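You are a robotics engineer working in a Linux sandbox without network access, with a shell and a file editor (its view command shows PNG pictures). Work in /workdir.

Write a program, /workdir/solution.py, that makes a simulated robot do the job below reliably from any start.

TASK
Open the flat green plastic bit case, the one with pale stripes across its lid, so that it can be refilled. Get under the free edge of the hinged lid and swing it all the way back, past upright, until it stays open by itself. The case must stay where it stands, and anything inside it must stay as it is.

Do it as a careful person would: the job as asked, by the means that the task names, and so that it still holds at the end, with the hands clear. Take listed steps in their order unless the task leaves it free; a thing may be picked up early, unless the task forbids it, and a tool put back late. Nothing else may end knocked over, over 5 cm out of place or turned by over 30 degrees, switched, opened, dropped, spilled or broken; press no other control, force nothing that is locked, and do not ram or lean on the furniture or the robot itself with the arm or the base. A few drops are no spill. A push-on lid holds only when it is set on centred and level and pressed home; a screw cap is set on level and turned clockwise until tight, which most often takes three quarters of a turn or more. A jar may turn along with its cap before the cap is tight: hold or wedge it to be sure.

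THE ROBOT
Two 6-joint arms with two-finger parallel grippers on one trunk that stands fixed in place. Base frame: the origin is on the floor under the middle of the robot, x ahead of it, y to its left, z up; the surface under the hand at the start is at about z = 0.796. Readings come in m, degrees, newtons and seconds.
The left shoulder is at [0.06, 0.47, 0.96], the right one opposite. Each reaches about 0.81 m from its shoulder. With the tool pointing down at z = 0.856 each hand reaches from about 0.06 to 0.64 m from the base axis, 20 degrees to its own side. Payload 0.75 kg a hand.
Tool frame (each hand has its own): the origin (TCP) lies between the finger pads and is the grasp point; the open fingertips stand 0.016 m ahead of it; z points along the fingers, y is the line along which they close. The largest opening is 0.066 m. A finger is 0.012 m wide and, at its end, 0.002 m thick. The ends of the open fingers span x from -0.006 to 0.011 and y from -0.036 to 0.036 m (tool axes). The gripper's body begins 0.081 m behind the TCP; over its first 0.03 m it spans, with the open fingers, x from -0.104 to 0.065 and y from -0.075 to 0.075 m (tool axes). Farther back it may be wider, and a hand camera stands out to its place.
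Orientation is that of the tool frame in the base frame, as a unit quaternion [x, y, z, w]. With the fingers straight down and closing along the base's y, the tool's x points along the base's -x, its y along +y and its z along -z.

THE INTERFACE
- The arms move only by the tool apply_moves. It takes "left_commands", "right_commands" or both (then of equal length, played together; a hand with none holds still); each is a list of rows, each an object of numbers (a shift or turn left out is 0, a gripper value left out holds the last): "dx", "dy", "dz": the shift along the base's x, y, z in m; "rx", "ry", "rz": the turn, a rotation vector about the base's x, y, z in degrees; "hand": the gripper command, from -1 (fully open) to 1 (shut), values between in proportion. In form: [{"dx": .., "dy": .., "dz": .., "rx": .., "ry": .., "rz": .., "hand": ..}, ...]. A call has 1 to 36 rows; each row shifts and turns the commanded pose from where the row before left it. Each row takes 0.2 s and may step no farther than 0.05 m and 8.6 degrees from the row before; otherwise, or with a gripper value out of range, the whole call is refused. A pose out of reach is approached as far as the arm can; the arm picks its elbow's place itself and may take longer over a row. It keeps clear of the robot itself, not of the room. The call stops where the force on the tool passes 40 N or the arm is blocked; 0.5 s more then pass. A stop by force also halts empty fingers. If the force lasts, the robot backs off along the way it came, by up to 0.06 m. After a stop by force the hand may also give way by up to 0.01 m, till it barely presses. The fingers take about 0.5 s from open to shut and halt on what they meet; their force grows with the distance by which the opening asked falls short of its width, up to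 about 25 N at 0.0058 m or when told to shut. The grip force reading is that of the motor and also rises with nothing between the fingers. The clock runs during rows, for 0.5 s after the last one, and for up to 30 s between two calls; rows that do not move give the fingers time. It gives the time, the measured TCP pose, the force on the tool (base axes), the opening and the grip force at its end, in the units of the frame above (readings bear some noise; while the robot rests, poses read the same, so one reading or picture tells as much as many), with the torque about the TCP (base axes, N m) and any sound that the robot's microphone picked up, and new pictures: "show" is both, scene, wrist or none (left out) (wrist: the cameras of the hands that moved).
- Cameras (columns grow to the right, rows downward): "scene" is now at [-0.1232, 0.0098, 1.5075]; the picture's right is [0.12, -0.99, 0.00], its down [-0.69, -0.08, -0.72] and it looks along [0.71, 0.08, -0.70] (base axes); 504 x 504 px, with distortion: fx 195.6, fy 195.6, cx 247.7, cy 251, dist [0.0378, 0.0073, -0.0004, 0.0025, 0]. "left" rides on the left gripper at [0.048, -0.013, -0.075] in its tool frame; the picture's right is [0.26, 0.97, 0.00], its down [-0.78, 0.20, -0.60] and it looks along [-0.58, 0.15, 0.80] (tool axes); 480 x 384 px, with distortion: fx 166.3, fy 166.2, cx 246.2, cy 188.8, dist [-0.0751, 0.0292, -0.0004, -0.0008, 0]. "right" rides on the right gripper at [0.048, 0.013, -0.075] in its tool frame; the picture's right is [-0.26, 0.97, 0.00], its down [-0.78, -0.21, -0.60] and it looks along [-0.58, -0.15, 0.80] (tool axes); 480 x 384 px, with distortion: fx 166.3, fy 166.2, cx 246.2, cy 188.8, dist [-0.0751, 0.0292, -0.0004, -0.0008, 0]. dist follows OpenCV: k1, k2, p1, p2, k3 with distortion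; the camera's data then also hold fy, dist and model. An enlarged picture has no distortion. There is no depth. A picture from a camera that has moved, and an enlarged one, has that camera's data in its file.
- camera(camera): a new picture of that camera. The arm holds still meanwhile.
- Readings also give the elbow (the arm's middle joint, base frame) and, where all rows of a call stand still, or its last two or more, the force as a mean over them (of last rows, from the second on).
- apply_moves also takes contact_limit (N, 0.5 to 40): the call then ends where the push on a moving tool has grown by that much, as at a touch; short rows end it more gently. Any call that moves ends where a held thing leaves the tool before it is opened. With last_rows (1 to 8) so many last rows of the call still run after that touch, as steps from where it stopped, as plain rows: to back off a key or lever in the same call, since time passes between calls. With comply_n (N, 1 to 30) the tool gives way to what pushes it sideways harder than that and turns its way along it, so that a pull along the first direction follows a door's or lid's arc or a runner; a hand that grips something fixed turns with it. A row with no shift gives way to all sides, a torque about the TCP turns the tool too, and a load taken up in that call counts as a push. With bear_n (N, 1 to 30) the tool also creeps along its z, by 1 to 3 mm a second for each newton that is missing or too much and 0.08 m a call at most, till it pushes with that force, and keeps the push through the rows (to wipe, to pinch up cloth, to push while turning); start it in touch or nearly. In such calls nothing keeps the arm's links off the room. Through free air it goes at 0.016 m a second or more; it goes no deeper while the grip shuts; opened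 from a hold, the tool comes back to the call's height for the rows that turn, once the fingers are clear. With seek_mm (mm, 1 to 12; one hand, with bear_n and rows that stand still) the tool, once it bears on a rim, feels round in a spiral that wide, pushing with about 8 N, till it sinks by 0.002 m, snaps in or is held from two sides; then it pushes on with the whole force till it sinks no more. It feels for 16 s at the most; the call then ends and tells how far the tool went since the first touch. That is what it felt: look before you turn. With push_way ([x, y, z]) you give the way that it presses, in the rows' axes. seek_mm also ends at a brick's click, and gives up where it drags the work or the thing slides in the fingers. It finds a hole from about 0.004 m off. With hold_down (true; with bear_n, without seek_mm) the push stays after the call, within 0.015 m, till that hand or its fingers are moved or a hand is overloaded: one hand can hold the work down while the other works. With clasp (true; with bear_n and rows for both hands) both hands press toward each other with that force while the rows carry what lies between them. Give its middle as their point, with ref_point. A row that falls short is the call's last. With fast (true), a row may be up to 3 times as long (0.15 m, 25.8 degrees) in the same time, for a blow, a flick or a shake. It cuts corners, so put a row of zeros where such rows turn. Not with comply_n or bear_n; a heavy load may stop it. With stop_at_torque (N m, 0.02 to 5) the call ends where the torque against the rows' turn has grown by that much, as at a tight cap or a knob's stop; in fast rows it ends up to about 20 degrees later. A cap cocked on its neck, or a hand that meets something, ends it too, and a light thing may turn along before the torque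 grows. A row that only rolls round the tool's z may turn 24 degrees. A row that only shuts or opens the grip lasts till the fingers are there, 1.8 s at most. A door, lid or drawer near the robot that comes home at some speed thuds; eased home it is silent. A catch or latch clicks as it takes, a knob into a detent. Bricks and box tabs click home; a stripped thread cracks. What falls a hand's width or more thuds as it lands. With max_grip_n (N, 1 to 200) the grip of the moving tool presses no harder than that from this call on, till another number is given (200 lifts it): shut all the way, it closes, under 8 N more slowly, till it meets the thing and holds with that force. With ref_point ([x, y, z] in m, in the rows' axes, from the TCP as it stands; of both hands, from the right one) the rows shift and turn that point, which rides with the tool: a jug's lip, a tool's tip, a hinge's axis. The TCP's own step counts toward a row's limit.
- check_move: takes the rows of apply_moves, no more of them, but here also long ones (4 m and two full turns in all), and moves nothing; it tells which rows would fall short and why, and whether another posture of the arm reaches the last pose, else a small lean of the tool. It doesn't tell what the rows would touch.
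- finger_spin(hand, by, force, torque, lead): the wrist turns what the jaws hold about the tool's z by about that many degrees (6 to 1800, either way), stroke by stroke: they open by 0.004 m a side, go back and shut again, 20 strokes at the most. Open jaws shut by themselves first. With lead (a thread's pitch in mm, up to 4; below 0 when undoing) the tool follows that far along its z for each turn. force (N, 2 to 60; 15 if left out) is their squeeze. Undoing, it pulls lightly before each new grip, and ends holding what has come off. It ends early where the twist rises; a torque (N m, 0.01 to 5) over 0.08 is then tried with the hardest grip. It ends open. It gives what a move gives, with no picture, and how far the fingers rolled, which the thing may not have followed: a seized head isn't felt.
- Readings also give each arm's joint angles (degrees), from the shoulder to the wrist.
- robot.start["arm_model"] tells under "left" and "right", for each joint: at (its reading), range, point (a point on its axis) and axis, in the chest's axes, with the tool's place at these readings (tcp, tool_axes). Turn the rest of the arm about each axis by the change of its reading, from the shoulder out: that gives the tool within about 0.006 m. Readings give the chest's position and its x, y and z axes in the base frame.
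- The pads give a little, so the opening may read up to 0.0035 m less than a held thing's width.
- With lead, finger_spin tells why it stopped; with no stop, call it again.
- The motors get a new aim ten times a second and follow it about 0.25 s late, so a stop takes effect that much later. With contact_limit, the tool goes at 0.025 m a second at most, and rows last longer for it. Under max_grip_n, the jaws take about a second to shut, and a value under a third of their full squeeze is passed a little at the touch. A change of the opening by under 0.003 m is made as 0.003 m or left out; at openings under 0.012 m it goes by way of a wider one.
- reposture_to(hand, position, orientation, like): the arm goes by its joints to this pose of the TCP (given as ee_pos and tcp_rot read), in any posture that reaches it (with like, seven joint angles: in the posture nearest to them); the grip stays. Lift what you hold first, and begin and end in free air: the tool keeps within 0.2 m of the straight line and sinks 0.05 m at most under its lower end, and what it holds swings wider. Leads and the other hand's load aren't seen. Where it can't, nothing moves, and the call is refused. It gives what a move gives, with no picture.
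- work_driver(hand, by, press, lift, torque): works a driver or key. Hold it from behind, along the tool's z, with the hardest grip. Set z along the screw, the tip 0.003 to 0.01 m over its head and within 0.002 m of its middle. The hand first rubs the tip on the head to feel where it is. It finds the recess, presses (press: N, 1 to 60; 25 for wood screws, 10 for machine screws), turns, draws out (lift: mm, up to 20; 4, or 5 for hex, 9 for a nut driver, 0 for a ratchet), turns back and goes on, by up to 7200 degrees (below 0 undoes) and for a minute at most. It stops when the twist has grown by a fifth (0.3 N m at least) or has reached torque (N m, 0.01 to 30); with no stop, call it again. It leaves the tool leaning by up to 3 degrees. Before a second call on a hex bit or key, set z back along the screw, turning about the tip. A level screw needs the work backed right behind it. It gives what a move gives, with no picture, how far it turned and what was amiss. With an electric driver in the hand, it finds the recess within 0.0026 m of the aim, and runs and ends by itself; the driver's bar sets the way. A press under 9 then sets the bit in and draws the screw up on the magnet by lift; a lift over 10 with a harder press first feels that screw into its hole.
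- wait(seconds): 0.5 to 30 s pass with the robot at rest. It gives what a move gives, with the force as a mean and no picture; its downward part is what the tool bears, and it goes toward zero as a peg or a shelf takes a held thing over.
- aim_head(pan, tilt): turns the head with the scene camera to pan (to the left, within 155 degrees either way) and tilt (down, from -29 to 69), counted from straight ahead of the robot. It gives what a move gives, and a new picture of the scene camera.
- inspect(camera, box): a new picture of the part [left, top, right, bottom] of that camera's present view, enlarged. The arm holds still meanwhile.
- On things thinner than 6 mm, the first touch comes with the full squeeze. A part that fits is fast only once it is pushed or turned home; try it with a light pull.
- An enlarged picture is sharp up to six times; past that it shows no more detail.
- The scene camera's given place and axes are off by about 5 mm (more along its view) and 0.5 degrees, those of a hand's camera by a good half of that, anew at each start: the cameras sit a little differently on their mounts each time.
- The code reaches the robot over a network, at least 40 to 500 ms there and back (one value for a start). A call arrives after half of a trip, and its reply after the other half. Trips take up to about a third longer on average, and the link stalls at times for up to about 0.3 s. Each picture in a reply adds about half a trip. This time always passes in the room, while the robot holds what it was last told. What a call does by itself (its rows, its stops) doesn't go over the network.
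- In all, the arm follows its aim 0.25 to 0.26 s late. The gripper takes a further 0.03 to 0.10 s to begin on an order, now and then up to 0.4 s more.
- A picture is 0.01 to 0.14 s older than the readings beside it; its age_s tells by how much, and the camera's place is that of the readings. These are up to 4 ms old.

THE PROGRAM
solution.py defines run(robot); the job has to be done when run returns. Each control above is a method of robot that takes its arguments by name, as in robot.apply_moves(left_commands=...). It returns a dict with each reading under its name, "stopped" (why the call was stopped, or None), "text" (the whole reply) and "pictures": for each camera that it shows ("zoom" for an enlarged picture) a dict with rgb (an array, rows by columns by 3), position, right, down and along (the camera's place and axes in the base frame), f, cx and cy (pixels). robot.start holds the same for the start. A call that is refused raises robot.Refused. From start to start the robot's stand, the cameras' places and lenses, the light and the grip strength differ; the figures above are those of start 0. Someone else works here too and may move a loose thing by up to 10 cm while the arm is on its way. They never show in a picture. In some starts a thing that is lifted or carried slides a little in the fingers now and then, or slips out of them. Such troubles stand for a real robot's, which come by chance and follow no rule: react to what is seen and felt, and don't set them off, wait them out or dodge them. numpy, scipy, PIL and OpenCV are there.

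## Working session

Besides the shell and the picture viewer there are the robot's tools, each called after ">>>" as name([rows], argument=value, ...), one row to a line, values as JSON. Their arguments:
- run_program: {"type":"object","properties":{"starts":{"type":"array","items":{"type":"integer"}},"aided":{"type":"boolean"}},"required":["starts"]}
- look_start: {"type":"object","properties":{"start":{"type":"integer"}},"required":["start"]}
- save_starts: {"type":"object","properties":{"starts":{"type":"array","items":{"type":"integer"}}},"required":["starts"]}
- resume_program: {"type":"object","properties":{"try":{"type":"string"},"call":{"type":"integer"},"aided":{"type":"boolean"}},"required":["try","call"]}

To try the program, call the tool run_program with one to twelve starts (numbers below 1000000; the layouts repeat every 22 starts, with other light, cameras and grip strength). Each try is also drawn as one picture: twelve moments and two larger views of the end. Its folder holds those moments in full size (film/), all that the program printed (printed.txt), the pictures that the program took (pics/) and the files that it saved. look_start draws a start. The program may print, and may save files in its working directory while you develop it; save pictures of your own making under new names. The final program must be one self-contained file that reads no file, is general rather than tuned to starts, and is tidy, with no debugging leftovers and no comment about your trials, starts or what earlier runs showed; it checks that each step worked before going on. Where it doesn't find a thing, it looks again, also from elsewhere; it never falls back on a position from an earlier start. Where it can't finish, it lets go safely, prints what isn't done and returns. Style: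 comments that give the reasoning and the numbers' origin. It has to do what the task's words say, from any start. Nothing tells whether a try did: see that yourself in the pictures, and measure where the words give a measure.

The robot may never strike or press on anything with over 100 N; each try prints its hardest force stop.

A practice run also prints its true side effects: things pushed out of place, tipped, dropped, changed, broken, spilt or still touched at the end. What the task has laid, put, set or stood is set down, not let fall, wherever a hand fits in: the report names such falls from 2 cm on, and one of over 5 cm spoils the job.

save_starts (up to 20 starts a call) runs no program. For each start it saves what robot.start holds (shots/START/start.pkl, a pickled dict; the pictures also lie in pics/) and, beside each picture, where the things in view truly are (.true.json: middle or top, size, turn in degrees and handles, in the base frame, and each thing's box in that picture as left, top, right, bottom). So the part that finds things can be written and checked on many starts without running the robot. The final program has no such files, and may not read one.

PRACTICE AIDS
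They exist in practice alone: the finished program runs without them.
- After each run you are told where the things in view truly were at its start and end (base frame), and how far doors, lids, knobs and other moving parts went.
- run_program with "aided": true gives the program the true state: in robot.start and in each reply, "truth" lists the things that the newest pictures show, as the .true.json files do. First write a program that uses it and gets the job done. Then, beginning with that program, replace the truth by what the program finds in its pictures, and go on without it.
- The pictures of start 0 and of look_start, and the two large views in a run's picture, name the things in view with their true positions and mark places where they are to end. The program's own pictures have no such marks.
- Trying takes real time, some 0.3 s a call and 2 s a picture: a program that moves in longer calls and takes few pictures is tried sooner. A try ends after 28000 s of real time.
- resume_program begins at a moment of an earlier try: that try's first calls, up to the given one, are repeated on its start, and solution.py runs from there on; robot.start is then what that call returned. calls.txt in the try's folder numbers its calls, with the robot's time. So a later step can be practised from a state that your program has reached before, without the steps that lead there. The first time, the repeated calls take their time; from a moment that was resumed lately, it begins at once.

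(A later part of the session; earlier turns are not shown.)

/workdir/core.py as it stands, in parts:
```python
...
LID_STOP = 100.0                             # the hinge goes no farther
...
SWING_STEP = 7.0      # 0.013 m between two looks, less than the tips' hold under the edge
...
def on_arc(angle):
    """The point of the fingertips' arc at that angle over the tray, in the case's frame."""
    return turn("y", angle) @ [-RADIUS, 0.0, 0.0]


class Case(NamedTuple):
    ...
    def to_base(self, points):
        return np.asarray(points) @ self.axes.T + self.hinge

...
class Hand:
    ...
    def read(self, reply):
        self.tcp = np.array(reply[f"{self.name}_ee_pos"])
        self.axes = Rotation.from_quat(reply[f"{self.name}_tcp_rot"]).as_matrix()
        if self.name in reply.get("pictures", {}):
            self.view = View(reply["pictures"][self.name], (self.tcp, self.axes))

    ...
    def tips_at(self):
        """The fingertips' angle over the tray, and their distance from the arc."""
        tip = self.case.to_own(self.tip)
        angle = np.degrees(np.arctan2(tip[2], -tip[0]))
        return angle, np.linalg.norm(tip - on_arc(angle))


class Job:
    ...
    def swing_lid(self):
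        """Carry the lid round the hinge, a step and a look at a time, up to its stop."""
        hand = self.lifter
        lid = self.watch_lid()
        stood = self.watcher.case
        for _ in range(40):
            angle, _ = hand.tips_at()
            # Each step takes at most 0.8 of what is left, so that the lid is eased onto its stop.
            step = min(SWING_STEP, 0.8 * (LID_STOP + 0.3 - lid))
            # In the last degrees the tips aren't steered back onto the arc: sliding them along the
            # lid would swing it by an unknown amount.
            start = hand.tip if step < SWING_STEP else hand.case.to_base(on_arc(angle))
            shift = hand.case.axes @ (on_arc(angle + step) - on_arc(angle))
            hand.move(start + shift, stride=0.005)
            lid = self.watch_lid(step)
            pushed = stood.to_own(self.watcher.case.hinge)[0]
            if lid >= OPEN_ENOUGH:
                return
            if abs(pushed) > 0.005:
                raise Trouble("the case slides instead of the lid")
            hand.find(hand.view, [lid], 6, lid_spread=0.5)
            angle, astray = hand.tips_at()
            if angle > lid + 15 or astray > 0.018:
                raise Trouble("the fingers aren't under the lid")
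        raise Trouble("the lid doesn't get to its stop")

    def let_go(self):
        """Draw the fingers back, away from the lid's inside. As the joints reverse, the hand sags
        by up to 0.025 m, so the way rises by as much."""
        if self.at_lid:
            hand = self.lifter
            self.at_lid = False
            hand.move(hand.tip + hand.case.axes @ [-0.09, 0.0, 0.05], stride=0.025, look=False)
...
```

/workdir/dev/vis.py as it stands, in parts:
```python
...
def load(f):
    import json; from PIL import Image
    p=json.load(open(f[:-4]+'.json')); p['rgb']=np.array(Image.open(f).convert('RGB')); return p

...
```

View /workdir/runs/007_start0/film.png

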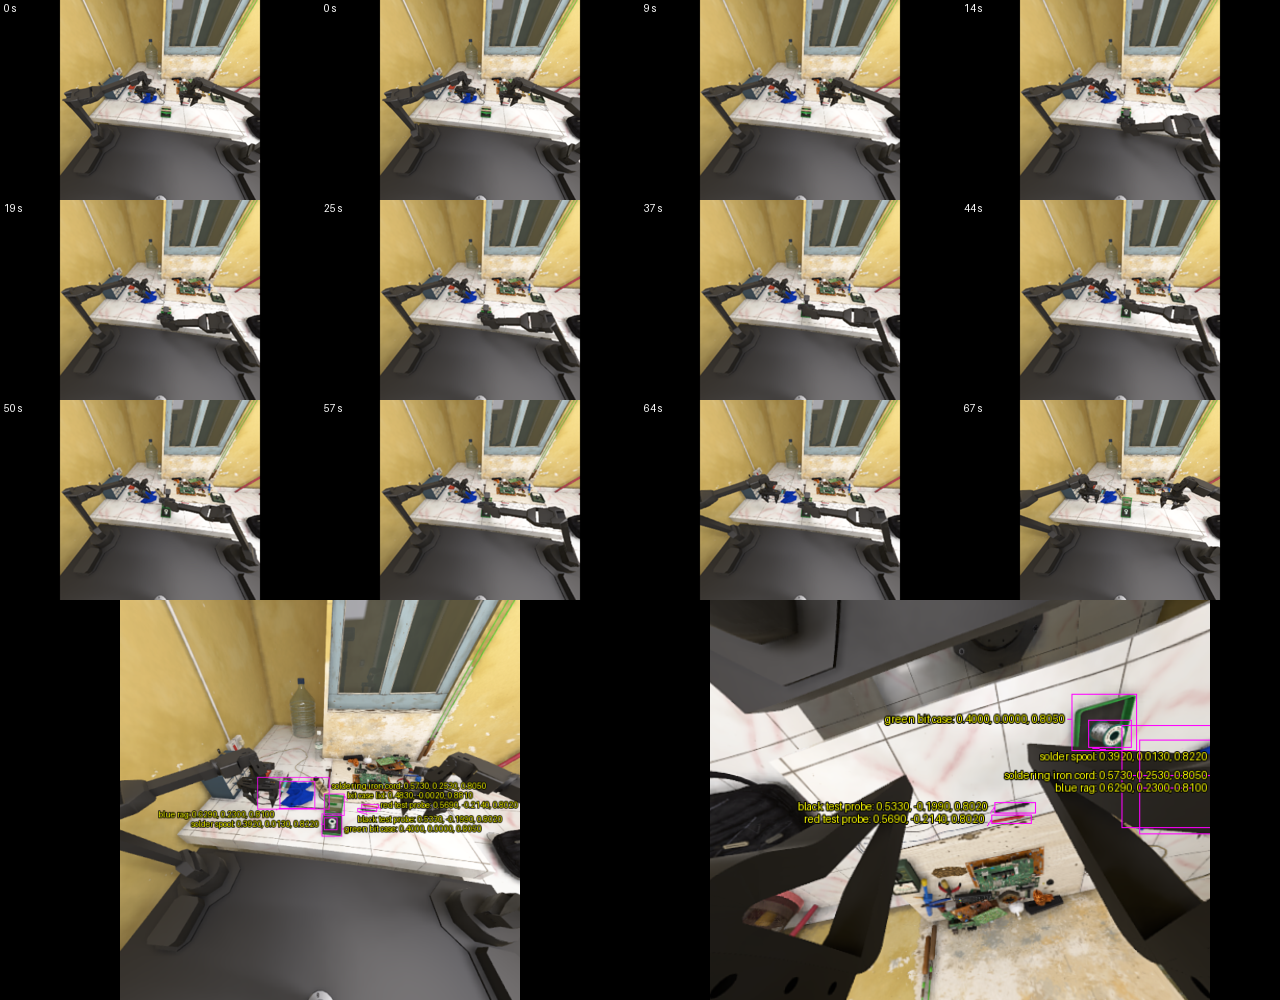

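```bash
cd /workdir; cat > dev/joints.py <<'E'
import pickle,sys,numpy as np
from scipy.spatial.transform import Rotation as R
from scipy.optimize import least_squares
np.set_printoptions(suppress=True,linewidth=200,precision=2)
log,st=pickle.load(open(sys.argv[1]+'/log.pkl','rb')); h=sys.argv[2]
M=st['arm_model'][h]; at=np.array(M['at']); chest=np.array(st['chest position'])
def fk(q):
    p=np.array(M['tcp']); r=R.from_matrix(np.array(M['tool_axes']).T)
    for j in range(6,-1,-1):
        a=np.array(M['axis'][j]); 
        if not a.any(): continue
        Q=R.from_rotvec(a/np.linalg.norm(a)*(q[j]-at[j]),degrees=True); p=M['point'][j]+Q.apply(p-M['point'][j]); r=Q*r
    return p+chest,r
p=np.array(st[h+'_ee_pos']); r=R.from_quat(st[h+'_tcp_rot']); qp=at; qcp=at
I=[0,1,3,4,5,6]
for n,k,o in log:
    if n=='apply_moves' and h+'_commands' in k:
        for w in k[h+'_commands']:
            p=p+[w.get(a,0) for a in('dx','dy','dz')]; r=R.from_rotvec([w.get(a,0) for a in('rx','ry','rz')],degrees=True)*r
        q=np.array(o[h+'_joint angles'])
        def f(x):
            qq=q.copy(); qq[I]=x; a,b=fk(qq); return np.r_[(a-p)*100,(b*r.inv()).as_rotvec(degrees=True)]
        qc=q.copy(); qc[I]=least_squares(f,q[I]).x
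        print(o['clock'],'dq',(q-qp)[I].round(1),'dqc',(qc-qcp)[I].round(1),'lag',(qc-q)[I].round(1),'cart',((p-o[h+'_ee_pos'])*1e3).round(0)); qp=q; qcp=qc
E
python3 dev/joints.py runs/007_start0 right
```

```text
12.2 dq [ 30.8  15.2  10.5 -50.6 -24.6  52.1] dqc [ 30.7  16.3   8.9 -50.2 -23.6  52.1] lag [-0.1  1.1 -1.7  0.4  1.  -0. ] cart [ 1.  4. -1.]
14.0 dq [  1.7  12.7  -2.6 -16.5  -0.1  15.5] dqc [  1.8  12.7  -2.7 -16.4  -0.4  15.6] lag [ 0.1  1.1 -1.8  0.5  0.7  0.1] cart [-0.  5. -1.]
15.1 dq [ 1.1  0.8 -1.1  0.3  0.9  0.2] dqc [ 1.1  0.8 -1.   0.5  0.9  0.2] lag [ 0.1  1.1 -1.7  0.7  0.8  0.1] cart [-1.  4. -2.]
16.8 dq [-2.9  1.6 -0.8 -1.4 -2.2  0. ] dqc [-3.2  1.7 -1.2 -1.5 -2.6 -0.7] lag [-0.2  1.2 -2.2  0.6  0.4 -0.6] cart [ 3.  6. -2.]
18.9 dq [-3.6  2.5 -2.7 -1.4 -2.6 -1.4] dqc [-3.6  2.5 -2.6 -1.5 -2.7 -1.3] lag [-0.2  1.1 -2.   0.5  0.3 -0.5] cart [ 3.  5. -2.]
20.9 dq [-0.3  0.  -0.1  0.2 -0.1 -1.6] dqc [-0.4 -1.7  0.4  0.5  0.2 -1.5] lag [-0.3 -0.5 -1.5  0.8  0.5 -0.4] cart [ 3.  4. 12.]
22.9 dq [-0.1 -0.7  0.   0.8  0.3 -1.4] dqc [-0.  -1.6  0.   0.7  0.5 -1.6] lag [-0.2 -1.4 -1.5  0.7  0.8 -0.6] cart [ 4.  4. 20.]
24.9 dq [-0.3 -1.3 -0.1  0.7  0.2 -2. ] dqc [-0.3 -1.3 -0.4  0.7  0.4 -1.9] lag [-0.3 -1.4 -1.8  0.6  1.  -0.5] cart [ 4.  5. 22.]
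26.9 dq [-0.7 -0.8 -1.1  0.6  0.3 -2.3] dqc [-0.6 -0.8 -1.2  0.7  0.3 -2.2] lag [-0.2 -1.4 -1.9  0.7  0.9 -0.4] cart [ 3.  5. 22.]
28.9 dq [-0.7 -0.8 -1.1  0.7  0.1 -2.2] dqc [-0.7 -0.9 -0.8  0.6  0.1 -2. ] lag [-0.2 -1.5 -1.6  0.6  1.  -0.2] cart [ 4.  4. 23.]
31.0 dq [-0.9 -1.  -0.4  0.4  0.  -1.8] dqc [-0.9 -0.8 -0.7  0.5 -0.1 -2. ] lag [-0.2 -1.3 -2.   0.6  0.8 -0.4] cart [ 4.  5. 23.]
33.0 dq [-1.  -0.1 -2.   0.7  0.1 -2.4] dqc [-1.1 -0.  -1.8  0.6 -0.1 -2.3] lag [-0.3 -1.3 -1.8  0.5  0.6 -0.3] cart [ 4.  4. 22.]
35.2 dq [-1.3  0.  -1.3  0.4 -0.3 -2. ] dqc [-1.2 -0.2 -1.2  0.4 -0.4 -2. ] lag [-0.2 -1.5 -1.7  0.5  0.5 -0.3] cart [ 4.  4. 23.]
37.4 dq [-1.2 -0.1 -1.5  0.6 -0.2 -2.3] dqc [-1.1  0.  -1.7  0.6 -0.2 -2.2] lag [-0.2 -1.4 -1.9  0.5  0.4 -0.2] cart [ 4.  4. 24.]
39.6 dq [-1.3  0.  -1.9  0.5 -0.5 -2.1] dqc [-1.3  0.3 -1.8  0.5 -0.4 -2.1] lag [-0.2 -1.  -1.8  0.5  0.5 -0.2] cart [ 3.  3. 20.]
41.9 dq [-1.5 -0.1 -1.3  0.2 -1.1 -1.4] dqc [-1.5  0.8 -1.6  0.2 -0.9 -1.5] lag [-0.2 -0.1 -2.1  0.5  0.7 -0.4] cart [ 3.  3. 13.]
44.4 dq [-1.7  0.2 -1.8  0.1 -1.2 -1.1] dqc [-1.6  1.5 -1.8  0.  -1.2 -1.1] lag [-0.   1.1 -2.1  0.5  0.7 -0.3] cart [ 3.  3. -0.]
47.2 dq [-1.5  2.2 -1.5 -0.2 -1.6 -0.1] dqc [-1.5  2.3 -1.6 -0.4 -1.6 -0. ] lag [-0.   1.2 -2.1  0.2  0.7 -0.2] cart [3. 4. 1.]
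49.6 dq [-1.2  1.7 -2.7  0.3 -0.6 -1.8] dqc [-1.3  1.5 -2.6  0.5 -0.6 -1.8] lag [-0.1  1.  -2.   0.5  0.7 -0.2] cart [3. 3. 1.]
52.0 dq [-0.8  0.9 -1.5  0.3 -0.4 -0.8] dqc [-0.8  1.1 -1.7  0.3 -0.4 -1.1] lag [-0.1  1.2 -2.2  0.5  0.7 -0.5] cart [3. 3. 1.]
54.1 dq [-0.3  0.5 -0.7  0.2 -0.1 -0.5] dqc [-0.3  0.4 -0.6  0.1 -0.1 -0.4] lag [-0.1  1.  -2.1  0.4  0.7 -0.4] cart [3. 2. 1.]
56.9 dq [ 9.  -8.8 10.3  0.3  7.4  4.3] dqc [  9.3 -11.1  11.6   0.2   7.7   5.2] lag [ 0.2 -1.2 -0.8  0.3  1.   0.6] cart [-1. -0. 16.]
66.7 dq [-30.9 -48.3  26.7  62.5  27.7 -52.1] dqc [-31.3 -47.8  28.2  62.3  26.7 -52.8] lag [-0.1 -0.7  0.7  0.  -0.1 -0.1] cart [-2. -2. -0.]
```

```bash
cd /workdir; python3 - <<'E'
s=open('core.py').read()
old=s[s.index("            angle, _ = hand.tips_at()\n"):s.index("            shift = hand.case.axes @ (on_arc")]
new='''            angle, astray = hand.tips_at()
            if lid < LID_STOP - SWING_STEP:
                # A joint that reverses sticks for a while, and the tips leave the arc. Then the
                # step is shortened, down to a fifth at 0.006 m, and serves to bring them back.
                step = SWING_STEP * np.interp(astray, [0.002, 0.006], [1.0, 0.2])
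                start = hand.case.to_base(on_arc(angle))
            else:
                # Sliding the tips along the lid would swing it too, so near the stop they aren't.
                step, start = SWING_STEP, hand.tip
            step = min(step, 0.7 * (LID_STOP + 0.5 - lid))  # ease the lid onto its stop
'''
s=s.replace(old,new)
open('core.py','w').write(s)
E
cat core.py dev/wrap.py > solution.py; python3 -c "import solution"
cat > dev/summ.py <<'E'
import sys,re,glob,numpy as np
for d in sys.argv[1:]:
    L=open(d+'/printed.txt').read().split('\n')
    tr=[l for l in L if 'TRUE' in l and l.count('[')==2 and 'lid' in l]
    def P(l): 
        v=[float(x) for x in re.findall(r'-?\d+\.?\d*',l)]; return v
    s=d[5:]+': '
    if tr:
        V=np.array([P(l) for l in tr]); s+=f"lid {V[-1,0]} case0 {V[0,1:3]} d {((V[-1,1:3]-V[0,1:3])*1e3).round()} yaw {V[-1,4]-V[0,4]:.0f} tiltmax {V[:,5].max():.0f} spool {((V[-1,6:8]-V[-1,1:3]-V[0,6:8]+V[0,1:3])*1e3).round()} "
    m={}
    for l in L:
        g=re.match(r'  fit (\w+) m=\[(.*?)\]',l)
        if g and g[2]: m.setdefault(g[1],[]).append(max(map(float,g[2].split(','))))
    s+=' '.join(f'{k}:{min(v):.2f}' for k,v in m.items())
    tips=np.array([[float(x) for x in re.findall(r'-?\d+\.?\d*',l)] for l in L if l.startswith('     tip')]).reshape(-1,5)
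    t=tips[tips[:,3]<135]
    if len(t): s+=f' r {t[:,3].min():.0f}-{t[:,3].max():.0f} y {np.abs(t[:,1]).max():.0f}'
    F=[int(x) for x in re.findall(r'\|F\|=(\d+)','\n'.join(L))]
    if F: s+=f' F {max(F)} moves {len(F)}'
    w=[re.search(r'lid=(\S+)',l)[1] for l in L if l.startswith('  fit') and 'lid=' in l]
    if w: s+=' est '+w[-1]
    print(s)
    for l in L:
        if l.startswith(('Back','Not','While','Trace')) or (l.startswith('move') and not re.search(r'\|F\|=\d+\s*$',l)): print('     ',l[:220])
E
```

```text
(no output)
```

>>> run_program(starts=[1,2,3,7,16,17], aided=true)

```text
start 1: the program ran to its end; ended at 71 s after 53 calls; force stops 0; side effects: none; picture: runs/008_start1/film.png
truly, at the start (base frame, m): bit case lid middle [0.354, 0.048, 0.845], turned to 21.3 degrees (shut 0.0, open 100.0); solder spool middle [0.342, 0.063, 0.822], turned -90.0 degrees; green bit case middle [0.35, 0.05, 0.805], turned -90.0 degrees; black test probe middle [0.483, -0.149, 0.802], turned 91.0 degrees; red test probe middle [0.519, -0.164, 0.802], turned 87.0 degrees; soldering iron cord middle [0.523, 0.303, 0.805]; blue rag middle [0.579, 0.28, 0.81], its own corners [[0.61, 0.342, 0.797], [0.694, 0.224, 0.817], [0.592, 0.255, 0.834], [0.475, 0.386, 0.8]], 27% lying open
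truly, at the end (base frame, m): bit case lid middle [0.433, 0.048, 0.881], turned to 99.7 degrees (shut 0.0, open 100.0); solder spool middle [0.343, 0.063, 0.822], turned -90.0 degrees; black test probe middle [0.483, -0.149, 0.802], turned 91.0 degrees; green bit case middle [0.35, 0.05, 0.805], turned -90.0 degrees; red test probe middle [0.519, -0.164, 0.802], turned 87.0 degrees; soldering iron cord middle [0.523, 0.303, 0.805]; black test lead middle [0.488, -0.458, 0.799]; blue test lead middle [0.515, -0.463, 0.799]; blue rag middle [0.579, 0.28, 0.81], its own corners [[0.61, 0.342, 0.797], [0.694, 0.224, 0.817], [0.592, 0.255, 0.834], [0.475, 0.386, 0.8]], 27% lying open
truly, parts that move: bit case lid turns from 0 (shut) to 100 (open) degrees: 21.3 at the start, 21.3 to 99.7 on the way, 99.7 at the end
.9, 116.9] r=117.1 ang=86.6
move left t=47.7 by [3.4, 2.3, -6.7] at [0.3997, 0.0504, 0.9442] |F|=7 
  TRUE lid 87.8 [0.35, 0.05, 0.805] -90.0 0 [0.343, 0.063, 0.822] -90.0 0
  fit right m=[0.71, 0.71, 0.71] H=[406.6, 55.9, 806.3] r=[-1.8, 0.5, 1.2] lid=87.9 0.9s
  fit left m=[0.97] H=[419.6, 59.8, 819.6] r=[4.4, -2.1, -1.8] lid=87.9 0.1s
     tip [-1.6, -0.9, 117.0] r=117.0 ang=89.2
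move left t=49.9 by [3.1, 1.4, -6.8] at [0.4029, 0.0519, 0.9388] |F|=6 
  TRUE lid 88.0 [0.35, 0.05, 0.805] -90.0 0 [0.343, 0.063, 0.822] -90.0 0
  fit right m=[0.71, 0.7, 0.71] H=[406.6, 55.7, 806.4] r=[-1.8, 0.5, 1.2] lid=88.1 1.1s
  fit left m=[0.94] H=[419.6, 59.2, 819.3] r=[4.3, -2.2, -1.7] lid=88.1 0.1s
     tip [1.5, 0.8, 111.7] r=111.7 ang=90.8
move left t=52.4 by [13.4, -1.0, -2.2] at [0.415, 0.0538, 0.9325] |F|=14 
  TRUE lid 91.5 [0.35, 0.05, 0.805] -90.0 0 [0.343, 0.063, 0.822] -90.0 0
  fit right m=[0.71, 0.71, 0.71] H=[406.7, 55.8, 806.9] r=[-1.8, 0.5, 1.1] lid=91.6 1.6s
  fit left m=[0.92] H=[419.0, 59.4, 818.7] r=[4.4, -2.1, -2.1] lid=91.6 0.1s
     tip [13.6, 2.8, 105.3] r=106.2 ang=97.4
move left t=54.6 by [6.3, -3.3, 2.8] at [0.4209, 0.05, 0.9348] |F|=16 
  TRUE lid 94.7 [0.35, 0.05, 0.805] -90.0 0 [0.343, 0.063, 0.822] -90.0 0
  fit right m=[0.71, 0.71, 0.72] H=[406.7, 55.7, 807.0] r=[-1.8, 0.3, 1.0] lid=95.0 1.3s
  fit left m=[0.99] H=[418.9, 60.3, 818.9] r=[4.5, -2.0, -2.5] lid=95.0 0.1s
     tip [19.8, -1.4, 107.5] r=109.4 ang=100.4
move left t=56.9 by [7.3, -0.2, -1.3] at [0.4272, 0.0506, 0.9327] |F|=17 
  TRUE lid 98.0 [0.35, 0.05, 0.805] -90.0 0 [0.343, 0.063, 0.822] -90.0 0
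  fit right m=[0.72, 0.72, 0.72] H=[406.8, 55.2, 807.5] r=[-1.8, 0.2, 0.9] lid=98.3 1.7s
  fit left m=[0.95] H=[418.7, 60.2, 818.7] r=[4.6, -2.0, -2.4] lid=98.3 0.1s
     tip [26.1, -0.3, 105.4] r=108.6 ang=103.9
move left t=59.0 by [2.9, -0.1, -0.6] at [0.4304, 0.0508, 0.9333] |F|=16 
  TRUE lid 99.6 [0.35, 0.05, 0.805] -90.0 0 [0.343, 0.063, 0.822] -90.0 0
  fit right m=[0.73, 0.73, 0.73] H=[406.8, 55.1, 807.6] r=[-1.8, 0.2, 0.9] lid=99.9 1.7s
move left t=61.9 by [-91.7, -0.1, 46.8] at [0.3428, 0.0471, 0.9671] |F|=18 
  TRUE lid 99.7 [0.35, 0.05, 0.805] -90.0 0 [0.343, 0.063, 0.822] -90.0 0
  fit right m=[0.77, 0.77, 0.77] H=[406.9, 55.3, 807.6] r=[-1.8, 0.2, 1.0] lid=99.8 1.4s
move left t=67.5 by [-62.8, 232.9, 98.9] at [0.2791, 0.2794, 1.0747] |F|=9 
move right t=71.3 by [-85.0, -152.8, 48.5] at [0.2793, -0.28, 1.0557] |F|=9 
Done: the lid stands open by itself at 100 degrees.

start 2: the program ran to its end; ended at 77 s after 53 calls; force stops 0; side effects: none; picture: runs/008_start2/film.png
truly, at the start (base frame, m): bit case lid middle [0.354, -0.002, 0.845], turned to 21.3 degrees (shut 0.0, open 100.0); solder spool middle [0.342, 0.013, 0.822], turned -90.0 degrees; green bit case middle [0.35, 0.0, 0.805], turned -90.0 degrees; black test probe middle [0.483, -0.199, 0.802], turned 91.0 degrees; red test probe middle [0.519, -0.214, 0.802], turned 87.0 degrees; soldering iron cord middle [0.523, 0.253, 0.805]; blue rag middle [0.579, 0.23, 0.81], its own corners [[0.61, 0.292, 0.797], [0.694, 0.174, 0.817], [0.592, 0.205, 0.834], [0.475, 0.336, 0.8]], 27% lying open; cream power strip middle [0.659, 0.103, 0.813], turned -147.0 degrees; soldering iron plug middle [0.712, 0.134, 0.823], turned -147.0 degrees; teal soldering iron middle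 [0.669, 0.35, 0.815], turned 0.0 degrees
truly, at the end (base frame, m): bit case lid middle [0.433, -0.001, 0.881], turned to 100.0 degrees (shut 0.0, open 100.0); soldering iron cord middle [0.523, 0.253, 0.805]; black test probe middle [0.483, -0.199, 0.802], turned 91.0 degrees; red test probe middle [0.519, -0.214, 0.802], turned 87.0 degrees; solder spool middle [0.343, 0.013, 0.822], turned -90.0 degrees; green bit case middle [0.35, 0.0, 0.805], turned -90.0 degrees; blue rag middle [0.579, 0.23, 0.81], its own corners [[0.61, 0.292, 0.797], [0.694, 0.174, 0.817], [0.592, 0.205, 0.834], [0.475, 0.336, 0.8]], 27% lying open; black test lead middle [0.488, -0.508, 0.799]; blue test lead middle [0.515, -0.513, 0.799]; teal soldering iron middle [0.669, 0.35, 0.815], turned 0.0 degrees
truly, parts that move: bit case lid turns from 0 (shut) to 100 (open) degrees: 21.3 at the start, 21.3 to 100 on the way, 100 at the end
.4, 3.7, 818.7] r=[1.7, -1.6, -0.7] lid=84.6 0.1s
     tip [-14.7, 0.8, 115.3] r=116.2 ang=82.7
move right t=51.5 by [3.6, -0.7, -5.8] at [0.3963, 0.0018, 0.9416] |F|=8 
  TRUE lid 86.7 [0.35, 0.0, 0.805] -90.0 0 [0.343, 0.013, 0.822] -90.0 0
  fit left m=[0.73, 0.73, 0.73] H=[421.4, -5.1, 818.9] r=[-0.3, -1.9, -0.8] lid=86.7 1.0s
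  fit right m=[0.84] H=[424.4, 3.9, 818.4] r=[1.7, -1.9, -0.7] lid=86.7 0.1s
     tip [-10.5, 1.4, 115.5] r=115.9 ang=84.8
move right t=53.9 by [3.4, -1.2, -5.6] at [0.4003, 0.0015, 0.9377] |F|=5 
  fit left m=[0.73, 0.74, 0.73] H=[421.5, -5.0, 819.0] r=[-0.3, -2.0, -0.7] lid=86.8 2.0s
  fit right m=[0.83] H=[424.4, 3.9, 818.7] r=[1.7, -2.0, -0.7] lid=86.8 0.2s
     tip [-6.5, 1.0, 111.1] r=111.3 ang=86.6
move right t=56.5 by [13.5, -1.1, -0.9] at [0.4125, -0.0019, 0.9325] |F|=20 
  TRUE lid 91.7 [0.35, 0.0, 0.805] -90.0 0 [0.343, 0.013, 0.822] -90.0 0
  fit left m=[0.72, 0.72, 0.72] H=[421.5, -5.1, 818.8] r=[-0.4, -2.0, -0.7] lid=91.9 1.4s
  fit right m=[0.83] H=[424.7, 4.1, 818.1] r=[1.6, -2.4, -0.9] lid=91.8 0.1s
     tip [6.0, -2.9, 106.2] r=106.3 ang=93.2
move right t=59.0 by [6.2, 2.8, 3.5] at [0.4194, 0.0003, 0.9349] |F|=21 
  TRUE lid 95.2 [0.35, 0.0, 0.805] -90.0 0 [0.343, 0.013, 0.822] -90.0 0
  fit left m=[0.72, 0.72, 0.72] H=[421.7, -4.4, 819.0] r=[-0.4, -1.9, -0.6] lid=95.1 1.7s
  fit right m=[0.85] H=[424.7, 4.3, 817.8] r=[1.6, -2.1, -0.3] lid=95.2 0.1s
     tip [12.5, -0.8, 108.5] r=109.3 ang=96.6
move right t=61.5 by [7.1, -0.0, -0.8] at [0.4261, 0.0003, 0.9354] |F|=21 
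  TRUE lid 98.6 [0.35, 0.0, 0.805] -90.0 0 [0.343, 0.013, 0.822] -90.0 0
  fit left m=[0.71, 0.71, 0.7] H=[421.7, -4.3, 819.3] r=[-0.4, -1.9, -0.6] lid=98.5 1.7s
  fit right m=[0.86] H=[424.8, 4.4, 817.5] r=[1.8, -2.1, -0.2] lid=98.5 0.1s
     tip [19.0, -0.6, 109.1] r=110.8 ang=99.9
move right t=64.0 by [2.6, 0.0, -0.4] at [0.4288, 0.0002, 0.9349] |F|=20 
  TRUE lid 99.9 [0.35, 0.0, 0.805] -90.0 0 [0.343, 0.013, 0.822] -90.0 0
  fit left m=[0.7, 0.7, 0.7] H=[421.6, -4.3, 819.1] r=[-0.3, -1.9, -0.6] lid=99.8 1.3s
move right t=67.0 by [-91.8, -1.1, 46.7] at [0.3427, 0.0026, 0.9676] |F|=22 
  TRUE lid 100.0 [0.35, 0.0, 0.805] -90.0 0 [0.343, 0.013, 0.822] -90.0 0
  fit left m=[0.8, 0.8, 0.8] H=[421.6, -4.0, 819.4] r=[-0.3, -1.9, -0.6] lid=99.9 1.1s
move left t=74.1 by [-73.3, 98.7, 44.3] at [0.278, 0.2825, 1.0625] |F|=14 
move right t=77.2 by [-62.7, -282.6, 98.4] at [0.278, -0.2796, 1.0781] |F|=7 
Done: the lid stands open by itself at 100 degrees.

start 3: the program ran to its end; ended at 161 s after 83 calls; force stops 0; side effects: none; picture: runs/008_start3/film.png
truly, at the start (base frame, m): bit case lid middle [0.404, -0.002, 0.845], turned to 21.3 degrees (shut 0.0, open 100.0); solder spool middle [0.392, 0.013, 0.822], turned -90.0 degrees; green bit case middle [0.4, 0.0, 0.805], turned -90.0 degrees; soldering iron cord middle [0.573, 0.253, 0.805]; black test probe middle [0.533, -0.199, 0.802], turned 91.0 degrees; blue rag middle [0.629, 0.23, 0.81], its own corners [[0.66, 0.292, 0.797], [0.744, 0.174, 0.817], [0.642, 0.205, 0.834], [0.525, 0.336, 0.8]], 27% lying open; red test probe middle [0.569, -0.214, 0.802], turned 87.0 degrees
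truly, at the end (base frame, m): bit case lid middle [0.483, -0.002, 0.881], turned to 99.9 degrees (shut 0.0, open 100.0); solder spool middle [0.393, 0.013, 0.822], turned -90.0 degrees; black test probe middle [0.533, -0.199, 0.802], turned 91.0 degrees; soldering iron cord middle [0.573, 0.253, 0.805]; green bit case middle [0.4, 0.0, 0.805], turned -90.0 degrees; red test probe middle [0.569, -0.214, 0.802], turned 87.0 degrees; blue rag middle [0.629, 0.23, 0.81], its own corners [[0.66, 0.292, 0.797], [0.744, 0.174, 0.817], [0.642, 0.205, 0.834], [0.525, 0.336, 0.8]], 27% lying open; black test lead middle [0.538, -0.508, 0.799]
truly, parts that move: bit case lid turns from 0 (shut) to 100 (open) degrees: 21.3 at the start, 21.3 to 99.9 on the way, 99.9 at the end
, 0.822] -90.0 0
  TRUE lid 76.4 [0.4, 0.0, 0.805] -90.0 0 [0.393, 0.013, 0.822] -90.0 0
  fit left m=[0.78, 0.78, 0.78] H=[460.0, -2.0, 820.7] r=[-0.7, 0.9, -2.2] lid=76.1 0.9s
  fit right m=[0.93] H=[471.3, -7.0, 808.3] r=[1.7, 1.7, -2.1] lid=76.2 0.1s
     tip [-31.6, 0.9, 112.9] r=117.2 ang=74.4
move right t=135.9 by [4.3, -0.8, -6.4] at [0.4357, -0.0081, 0.9272] |F|=13 
  TRUE lid 77.8 [0.4, 0.0, 0.805] -90.0 0 [0.393, 0.013, 0.822] -90.0 0
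  fit left m=[0.73, 0.73, 0.73] H=[459.9, -2.0, 820.7] r=[-0.7, 0.8, -2.2] lid=77.6 0.9s
  fit right m=[0.91] H=[471.4, -6.9, 808.3] r=[1.7, 1.9, -2.3] lid=77.6 0.1s
     tip [-26.2, 0.4, 108.7] r=111.8 ang=76.4
move right t=138.8 by [13.6, -0.9, 0.1] at [0.4486, -0.0091, 0.9266] |F|=20 
  TRUE lid 83.1 [0.4, 0.0, 0.805] -90.0 0 [0.393, 0.013, 0.822] -90.0 0
  fit left m=[0.72, 0.71, 0.71] H=[460.0, -2.1, 820.6] r=[-0.6, 0.9, -2.3] lid=82.8 1.0s
  fit right m=[0.84] H=[471.4, -6.2, 808.8] r=[1.7, 1.9, -2.5] lid=82.8 0.1s
     tip [-13.4, -1.0, 108.1] r=109.0 ang=82.9
move right t=141.7 by [13.4, 0.4, 1.4] at [0.4627, -0.0087, 0.9279] |F|=20 
  TRUE lid 90.6 [0.4, 0.0, 0.805] -90.0 0 [0.393, 0.013, 0.822] -90.0 0
  TRUE lid 90.7 [0.4, 0.0, 0.805] -90.0 0 [0.393, 0.013, 0.822] -90.0 0
  fit left m=[0.79, 0.79, 0.79] H=[460.0, -2.1, 820.5] r=[-0.6, 1.0, -2.3] lid=90.4 1.0s
  fit right m=[0.88] H=[471.7, -5.9, 809.3] r=[1.6, 1.5, -2.6] lid=90.4 0.1s
     tip [1.1, -0.4, 109.4] r=109.4 ang=90.6
move right t=144.7 by [13.4, -0.2, -0.7] at [0.4758, -0.0094, 0.927] |F|=22 
  TRUE lid 97.7 [0.4, 0.0, 0.805] -90.0 0 [0.393, 0.013, 0.822] -90.0 0
  fit left m=[0.81, 0.8, 0.8] H=[460.0, -2.0, 820.7] r=[-0.7, 0.8, -2.3] lid=97.7 1.1s
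  fit right m=[0.82] H=[471.8, -5.2, 809.1] r=[1.6, 1.1, -2.3] lid=97.7 0.1s
     tip [14.9, -1.3, 108.9] r=110.0 ang=97.8
move right t=147.3 by [3.7, -0.1, -0.6] at [0.4799, -0.0098, 0.9264] |F|=22 
  TRUE lid 99.8 [0.4, 0.0, 0.805] -90.0 0 [0.393, 0.013, 0.822] -90.0 0
  fit left m=[0.8, 0.8, 0.8] H=[460.1, -1.9, 820.7] r=[-0.6, 0.9, -2.3] lid=99.8 1.1s
move right t=150.7 by [-89.0, 2.2, 51.8] at [0.3949, -0.0041, 0.9608] |F|=23 
  TRUE lid 99.9 [0.4, 0.0, 0.805] -90.0 0 [0.393, 0.013, 0.822] -90.0 0
  fit left m=[0.82, 0.82, 0.82] H=[460.2, -1.4, 820.8] r=[-0.6, 0.9, -2.3] lid=99.8 1.0s
move left t=158.1 by [-131.3, 95.0, 49.3] at [0.2829, 0.2773, 1.0632] |F|=8 
move right t=161.2 by [-114.9, -275.9, 105.2] at [0.2825, -0.2777, 1.0861] |F|=14 
Done: the lid stands open by itself at 100 degrees.

start 7: the program ran to its end; ended at 75 s after 52 calls; force stops 0; side effects: none; picture: runs/008_start7/film.png
truly, at the start (base frame, m): bit case lid middle [0.354, 0.048, 0.845], turned to 21.3 degrees (shut 0.0, open 100.0); solder spool middle [0.342, 0.063, 0.822], turned -90.0 degrees; green bit case middle [0.35, 0.05, 0.805], turned -90.0 degrees; black test probe middle [0.483, -0.149, 0.802], turned 91.0 degrees; red test probe middle [0.519, -0.164, 0.802], turned 87.0 degrees; soldering iron cord middle [0.523, 0.303, 0.805]; blue rag middle [0.579, 0.28, 0.81], its own corners [[0.61, 0.342, 0.797], [0.694, 0.224, 0.817], [0.592, 0.255, 0.834], [0.475, 0.386, 0.8]], 27% lying open
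truly, at the end (base frame, m): bit case lid middle [0.432, 0.049, 0.881], turned to 99.6 degrees (shut 0.0, open 100.0); solder spool middle [0.343, 0.063, 0.822], turned -90.0 degrees; black test probe middle [0.483, -0.149, 0.802], turned 91.0 degrees; green bit case middle [0.35, 0.05, 0.805], turned -90.0 degrees; soldering iron cord middle [0.523, 0.303, 0.805]; red test probe middle [0.519, -0.164, 0.802], turned 87.0 degrees; black test lead middle [0.488, -0.458, 0.799]; blue test lead middle [0.515, -0.463, 0.799]; blue rag middle [0.579, 0.28, 0.81], its own corners [[0.61, 0.342, 0.797], [0.694, 0.224, 0.817], [0.592, 0.255, 0.834], [0.475, 0.386, 0.8]], 27% lying open
truly, parts that move: bit case lid turns from 0 (shut) to 100 (open) degrees: 21.3 at the start, 21.3 to 99.6 on the way, 99.6 at the end
76] |F|=10 
  TRUE lid 88.3 [0.35, 0.05, 0.805] -90.0 0 [0.343, 0.063, 0.822] -90.0 0
  fit right m=[0.74, 0.75, 0.75] H=[417.6, 49.0, 806.5] r=[-2.1, -0.2, -0.9] lid=88.3 0.9s
  fit left m=[0.92] H=[421.6, 50.8, 821.0] r=[-0.2, -1.1, 0.2] lid=88.3 0.1s
     tip [-6.9, -1.3, 117.9] r=118.1 ang=86.7
move left t=52.3 by [3.3, 1.2, -7.9] at [0.4028, 0.0489, 0.9433] |F|=5 
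  TRUE lid 89.7 [0.35, 0.05, 0.805] -90.0 0 [0.343, 0.063, 0.822] -90.0 0
  fit right m=[0.74, 0.74, 0.73] H=[417.5, 48.9, 806.5] r=[-2.0, -0.3, -1.0] lid=89.8 1.8s
  fit left m=[0.91] H=[421.4, 50.8, 820.9] r=[-0.2, -1.2, 0.3] lid=89.8 0.2s
     tip [-3.0, -2.4, 113.6] r=113.6 ang=88.5
move left t=54.7 by [7.4, 2.4, -3.5] at [0.4107, 0.052, 0.9394] |F|=6 
  TRUE lid 91.6 [0.35, 0.05, 0.805] -90.0 0 [0.343, 0.063, 0.822] -90.0 0
  fit right m=[0.74, 0.73, 0.73] H=[417.4, 49.2, 806.5] r=[-2.1, -0.3, -1.0] lid=91.8 1.3s
  fit left m=[0.94] H=[421.6, 51.1, 820.6] r=[-0.1, -1.4, 0.3] lid=91.8 0.1s
     tip [5.1, 0.7, 109.9] r=110.0 ang=92.7
move left t=57.4 by [11.7, -0.6, -0.9] at [0.421, 0.0537, 0.9345] |F|=18 
  TRUE lid 95.4 [0.35, 0.05, 0.805] -90.0 0 [0.343, 0.063, 0.822] -90.0 0
  TRUE lid 95.5 [0.35, 0.05, 0.805] -90.0 0 [0.343, 0.063, 0.822] -90.0 0
  fit right m=[0.73, 0.73, 0.73] H=[417.5, 49.0, 806.7] r=[-2.1, -0.4, -1.1] lid=95.8 0.9s
  fit left m=[0.93] H=[421.5, 51.0, 820.3] r=[-0.1, -1.6, 0.0] lid=95.8 0.1s
     tip [15.7, 2.5, 104.9] r=106.0 ang=98.5
move left t=59.8 by [6.3, -0.0, -1.0] at [0.4271, 0.0542, 0.9336] |F|=17 
  TRUE lid 98.7 [0.35, 0.05, 0.805] -90.0 0 [0.343, 0.063, 0.822] -90.0 0
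  fit right m=[0.72, 0.72, 0.72] H=[417.6, 49.0, 806.8] r=[-2.1, -0.6, -1.1] lid=99.2 0.9s
  fit left m=[0.88] H=[421.7, 51.2, 820.2] r=[0.1, -1.8, -0.0] lid=99.1 0.1s
     tip [21.8, 3.2, 103.8] r=106.1 ang=101.9
move left t=62.0 by [1.8, -0.0, -0.3] at [0.4286, 0.0541, 0.934] |F|=17 
  TRUE lid 99.4 [0.35, 0.05, 0.805] -90.0 0 [0.343, 0.063, 0.822] -90.0 0
  fit right m=[0.72, 0.73, 0.72] H=[417.5, 48.9, 806.8] r=[-2.1, -0.6, -1.1] lid=99.9 1.0s
move left t=65.0 by [-91.5, -0.0, 47.2] at [0.3423, 0.0492, 0.9674] |F|=20 
  TRUE lid 99.6 [0.35, 0.05, 0.805] -90.0 0 [0.343, 0.063, 0.822] -90.0 0
  fit right m=[0.78, 0.78, 0.78] H=[417.6, 49.0, 807.0] r=[-2.0, -0.6, -1.0] lid=99.9 1.1s
move left t=70.9 by [-62.3, 230.8, 98.6] at [0.2795, 0.2795, 1.0749] |F|=9 
move right t=74.7 by [-82.6, -140.8, 53.4] at [0.2811, -0.279, 1.0594] |F|=10 
Done: the lid stands open by itself at 100 degrees.

start 16: the program ran to its end; ended at 73 s after 46 calls; force stops 0; side effects: none; picture: runs/008_start16/film.png
truly, at the start (base frame, m): bit case lid middle [0.354, -0.002, 0.845], turned to 21.3 degrees (shut 0.0, open 100.0); solder spool middle [0.342, 0.013, 0.822], turned -90.0 degrees; green bit case middle [0.35, 0.0, 0.805], turned -90.0 degrees; black test probe middle [0.483, -0.199, 0.802], turned 91.0 degrees; red test probe middle [0.519, -0.214, 0.802], turned 87.0 degrees; soldering iron cord middle [0.523, 0.253, 0.805]; blue rag middle [0.579, 0.23, 0.81], its own corners [[0.61, 0.292, 0.797], [0.694, 0.174, 0.817], [0.592, 0.205, 0.834], [0.475, 0.336, 0.8]], 27% lying open; cream power strip middle [0.659, 0.103, 0.813], turned -147.0 degrees; soldering iron plug middle [0.712, 0.134, 0.823], turned -147.0 degrees
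truly, at the end (base frame, m): bit case lid middle [0.435, -0.002, 0.881], turned to 100.0 degrees (shut 0.0, open 100.0); soldering iron cord middle [0.523, 0.253, 0.805]; black test probe middle [0.483, -0.199, 0.802], turned 91.0 degrees; solder spool middle [0.344, 0.013, 0.822], turned -91.0 degrees; red test probe middle [0.519, -0.214, 0.802], turned 87.0 degrees; green bit case middle [0.352, 0.0, 0.805], turned -91.0 degrees; blue rag middle [0.579, 0.23, 0.81], its own corners [[0.61, 0.292, 0.797], [0.694, 0.174, 0.817], [0.592, 0.205, 0.834], [0.475, 0.336, 0.8]], 27% lying open; black test lead middle [0.488, -0.508, 0.799]; blue test lead middle [0.515, -0.513, 0.799]; teal soldering iron middle [0.669, 0.35, 0.815], turned 0.0 degrees
truly, parts that move: bit case lid turns from 0 (shut) to 100 (open) degrees: 21.3 at the start, 21.3 to 100 on the way, 100 at the end
] -91.0 0 [0.344, 0.013, 0.822] -91.0 0
  fit left m=[0.77, 0.77, 0.77] H=[411.1, 7.1, 808.2] r=[1.3, 4.9, 3.5] lid=74.3 0.8s
  fit right m=[0.92] H=[430.4, 10.2, 829.5] r=[-0.2, -3.8, 1.8] lid=74.3 0.1s
     tip [-40.7, 2.1, 105.4] r=112.9 ang=68.9
move right t=47.9 by [9.7, -1.8, 0.8] at [0.3793, 0.01, 0.9443] |F|=5 
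  TRUE lid 79.5 [0.352, 0.0, 0.805] -91.0 0 [0.344, 0.013, 0.822] -91.0 0
  fit left m=[0.79, 0.79, 0.79] H=[411.3, 7.2, 808.0] r=[1.3, 5.1, 3.6] lid=79.2 0.9s
  fit right m=[0.88] H=[430.6, 9.6, 828.8] r=[-0.2, -3.4, 1.7] lid=79.2 0.1s
     tip [-31.2, 1.5, 109.3] r=113.7 ang=74.1
move right t=50.5 by [9.0, -1.3, -1.1] at [0.3874, 0.0087, 0.9457] |F|=10 
  TRUE lid 83.4 [0.352, 0.0, 0.805] -91.0 0 [0.344, 0.013, 0.822] -91.0 0
  fit left m=[0.74, 0.73, 0.73] H=[411.4, 7.2, 807.8] r=[1.2, 5.2, 3.6] lid=83.0 1.1s
  fit right m=[0.82] H=[430.8, 8.9, 828.3] r=[-0.4, -3.4, 1.7] lid=83.0 0.1s
     tip [-23.2, 0.4, 110.8] r=113.2 ang=78.2
move right t=53.4 by [10.8, -0.1, -0.9] at [0.3984, 0.0067, 0.9488] |F|=15 
  TRUE lid 89.7 [0.352, 0.0, 0.806] -91.0 1 [0.344, 0.013, 0.823] -91.0 1
  fit left m=[0.76, 0.75, 0.76] H=[411.6, 6.0, 809.4] r=[1.3, 4.4, 3.1] lid=89.5 0.9s
  fit right m=[0.83] H=[431.1, 7.1, 829.2] r=[-0.4, -4.3, 1.2] lid=89.5 0.1s
     tip [-10.4, -0.3, 112.5] r=113.0 ang=84.7
move right t=56.3 by [11.1, 0.5, -1.7] at [0.4091, 0.0075, 0.9519] |F|=19 
  TRUE lid 96.9 [0.352, 0.0, 0.808] -91.0 2 [0.344, 0.013, 0.824] -91.0 2
  TRUE lid 97.1 [0.352, 0.0, 0.808] -91.0 2 [0.344, 0.013, 0.824] -91.0 2
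  fit left m=[0.8, 0.8, 0.8] H=[411.4, 7.0, 813.4] r=[1.4, 2.6, 3.4] lid=97.1 1.0s
  fit right m=[0.83] H=[430.7, 7.7, 832.1] r=[-0.5, -6.7, 1.5] lid=97.1 0.1s
     tip [5.3, -0.5, 111.8] r=112.0 ang=92.7
move right t=58.8 by [4.6, 0.1, 0.2] at [0.4143, 0.0076, 0.9519] |F|=17 
  TRUE lid 99.5 [0.352, 0.0, 0.808] -91.0 3 [0.344, 0.013, 0.825] -91.0 3
  TRUE lid 99.6 [0.352, 0.0, 0.808] -91.0 3 [0.344, 0.013, 0.825] -91.0 3
  fit left m=[0.8, 0.8, 0.8] H=[411.3, 7.5, 814.3] r=[1.4, 2.3, 3.5] lid=99.6 1.0s
move right t=62.0 by [-95.2, -2.0, 39.1] at [0.3225, 0.0116, 0.9797] |F|=19 
  TRUE lid 100.0 [0.352, 0.0, 0.805] -91.0 0 [0.344, 0.013, 0.822] -91.0 0
  fit left m=[0.79, 0.79, 0.79] H=[411.7, 7.9, 808.2] r=[1.3, 5.0, 3.6] lid=100.0 1.5s
move left t=69.5 by [-89.4, 96.9, 55.6] at [0.2786, 0.2798, 1.0601] |F|=14 
move right t=72.7 by [-42.5, -291.6, 86.3] at [0.2822, -0.2801, 1.0782] |F|=7 
Done: the lid stands open by itself at 100 degrees.

start 17: the program ran to its end; ended at 79 s after 57 calls; force stops 0; side effects: none; picture: runs/008_start17/film.png
truly, at the start (base frame, m): bit case lid middle [0.354, 0.048, 0.845], turned to 21.3 degrees (shut 0.0, open 100.0); solder spool middle [0.342, 0.063, 0.822], turned -90.0 degrees; green bit case middle [0.35, 0.05, 0.805], turned -90.0 degrees; soldering iron cord middle [0.523, 0.303, 0.805]; black test probe middle [0.483, -0.149, 0.802], turned 91.0 degrees; blue rag middle [0.579, 0.28, 0.81], its own corners [[0.61, 0.342, 0.797], [0.694, 0.224, 0.817], [0.592, 0.255, 0.834], [0.475, 0.386, 0.8]], 27% lying open; red test probe middle [0.519, -0.164, 0.802], turned 87.0 degrees; cream power strip middle [0.659, 0.153, 0.813], turned -147.0 degrees; teal soldering iron middle [0.669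, 0.4, 0.815], turned 0.0 degrees; soldering iron plug middle [0.712, 0.184, 0.823], turned -147.0 degrees
truly, at the end (base frame, m): bit case lid middle [0.432, 0.047, 0.881], turned to 99.4 degrees (shut 0.0, open 100.0); solder spool middle [0.343, 0.062, 0.822], turned -90.0 degrees; black test probe middle [0.483, -0.149, 0.802], turned 91.0 degrees; soldering iron cord middle [0.523, 0.303, 0.805]; green bit case middle [0.35, 0.05, 0.805], turned -90.0 degrees; red test probe middle [0.519, -0.164, 0.802], turned 87.0 degrees; black test lead middle [0.488, -0.458, 0.799]; blue rag middle [0.579, 0.28, 0.81], its own corners [[0.61, 0.342, 0.797], [0.694, 0.224, 0.817], [0.592, 0.255, 0.834], [0.475, 0.386, 0.8]], 27% lying open; blue test lead middle [0.515, -0.463, 0.799]; blackened glass fuse middle [0.555, 0.499, 0.799], turned -91.0 degrees
truly, parts that move: bit case lid turns from 0 (shut) to 100 (open) degrees: 21.3 at the start, 21.3 to 99.4 on the way, 99.4 at the end
12.2, 0.2, 115.4] r=116.1 ang=83.9
move left t=54.4 by [3.1, -0.1, -5.9] at [0.4005, 0.0632, 0.9359] |F|=12 
  TRUE lid 86.7 [0.35, 0.05, 0.805] -90.0 0 [0.343, 0.063, 0.822] -90.0 0
  fit right m=[0.72, 0.72, 0.72] H=[407.2, 47.2, 803.9] r=[-1.9, 0.1, 2.2] lid=86.8 0.9s
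  fit left m=[0.94] H=[419.5, 62.5, 811.1] r=[-1.8, 1.9, 4.6] lid=86.8 0.1s
     tip [-9.4, -1.2, 115.8] r=116.1 ang=85.4
move left t=56.8 by [2.9, 1.2, -6.1] at [0.4049, 0.0633, 0.9323] |F|=5 
  TRUE lid 87.6 [0.35, 0.05, 0.805] -90.0 0 [0.343, 0.063, 0.822] -90.0 0
  fit right m=[0.69, 0.7, 0.7] H=[407.1, 47.4, 803.6] r=[-1.8, 0.1, 2.2] lid=87.7 0.9s
  fit left m=[0.94] H=[419.8, 62.3, 811.4] r=[-1.7, 1.7, 4.7] lid=87.7 0.1s
     tip [-4.8, -1.1, 112.1] r=112.2 ang=87.5
move left t=59.4 by [12.1, 2.0, -2.7] at [0.4148, 0.067, 0.9264] |F|=16 
  TRUE lid 89.9 [0.35, 0.05, 0.805] -90.0 0 [0.343, 0.063, 0.822] -90.0 0
  fit right m=[0.71, 0.71, 0.71] H=[407.1, 47.3, 803.8] r=[-1.9, 0.1, 2.2] lid=90.0 1.0s
  fit left m=[0.94] H=[420.6, 61.8, 812.1] r=[-1.7, 1.5, 4.4] lid=90.0 0.1s
     tip [5.0, 2.6, 105.8] r=105.9 ang=92.7
move left t=61.8 by [6.2, -2.0, 3.6] at [0.4215, 0.0653, 0.9291] |F|=17 
  TRUE lid 93.5 [0.35, 0.05, 0.805] -90.0 0 [0.343, 0.062, 0.822] -90.0 0
  fit right m=[0.72, 0.71, 0.71] H=[407.3, 46.3, 804.2] r=[-1.9, -0.1, 1.8] lid=93.8 1.3s
  fit left m=[0.97] H=[420.0, 60.8, 812.0] r=[-1.7, 1.5, 3.6] lid=93.8 0.1s
     tip [12.2, 1.4, 108.8] r=109.5 ang=96.4
move left t=64.3 by [8.8, 0.5, -1.6] at [0.4302, 0.066, 0.9279] |F|=16 
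  TRUE lid 97.8 [0.35, 0.05, 0.805] -90.0 0 [0.343, 0.062, 0.822] -90.0 0
  fit right m=[0.72, 0.72, 0.72] H=[407.4, 46.0, 804.4] r=[-1.9, -0.2, 1.6] lid=98.1 1.1s
  fit left m=[0.9] H=[419.9, 59.9, 812.3] r=[-1.7, 1.7, 3.4] lid=98.1 0.1s
     tip [20.7, 2.6, 107.6] r=109.5 ang=100.9
move left t=66.6 by [3.2, 0.2, -0.8] at [0.433, 0.066, 0.9274] |F|=19 
  TRUE lid 99.3 [0.35, 0.05, 0.805] -90.0 0 [0.343, 0.062, 0.822] -90.0 0
  fit right m=[0.72, 0.71, 0.71] H=[407.5, 45.9, 804.6] r=[-1.9, -0.2, 1.6] lid=99.6 1.1s
move left t=69.6 by [-88.4, -3.8, 52.7] at [0.3498, 0.0581, 0.9681] |F|=20 
  TRUE lid 99.4 [0.35, 0.05, 0.805] -90.0 0 [0.343, 0.062, 0.822] -90.0 0
  fit right m=[0.78, 0.77, 0.77] H=[407.5, 45.7, 804.8] r=[-1.8, -0.2, 1.7] lid=99.5 1.0s
move left t=75.4 by [-69.8, 221.9, 97.9] at [0.2792, 0.2802, 1.075] |F|=8 
move right t=79.2 by [-78.0, -146.2, 44.1] at [0.278, -0.2791, 1.0581] |F|=12 
Done: the lid stands open by itself at 99 degrees.
```

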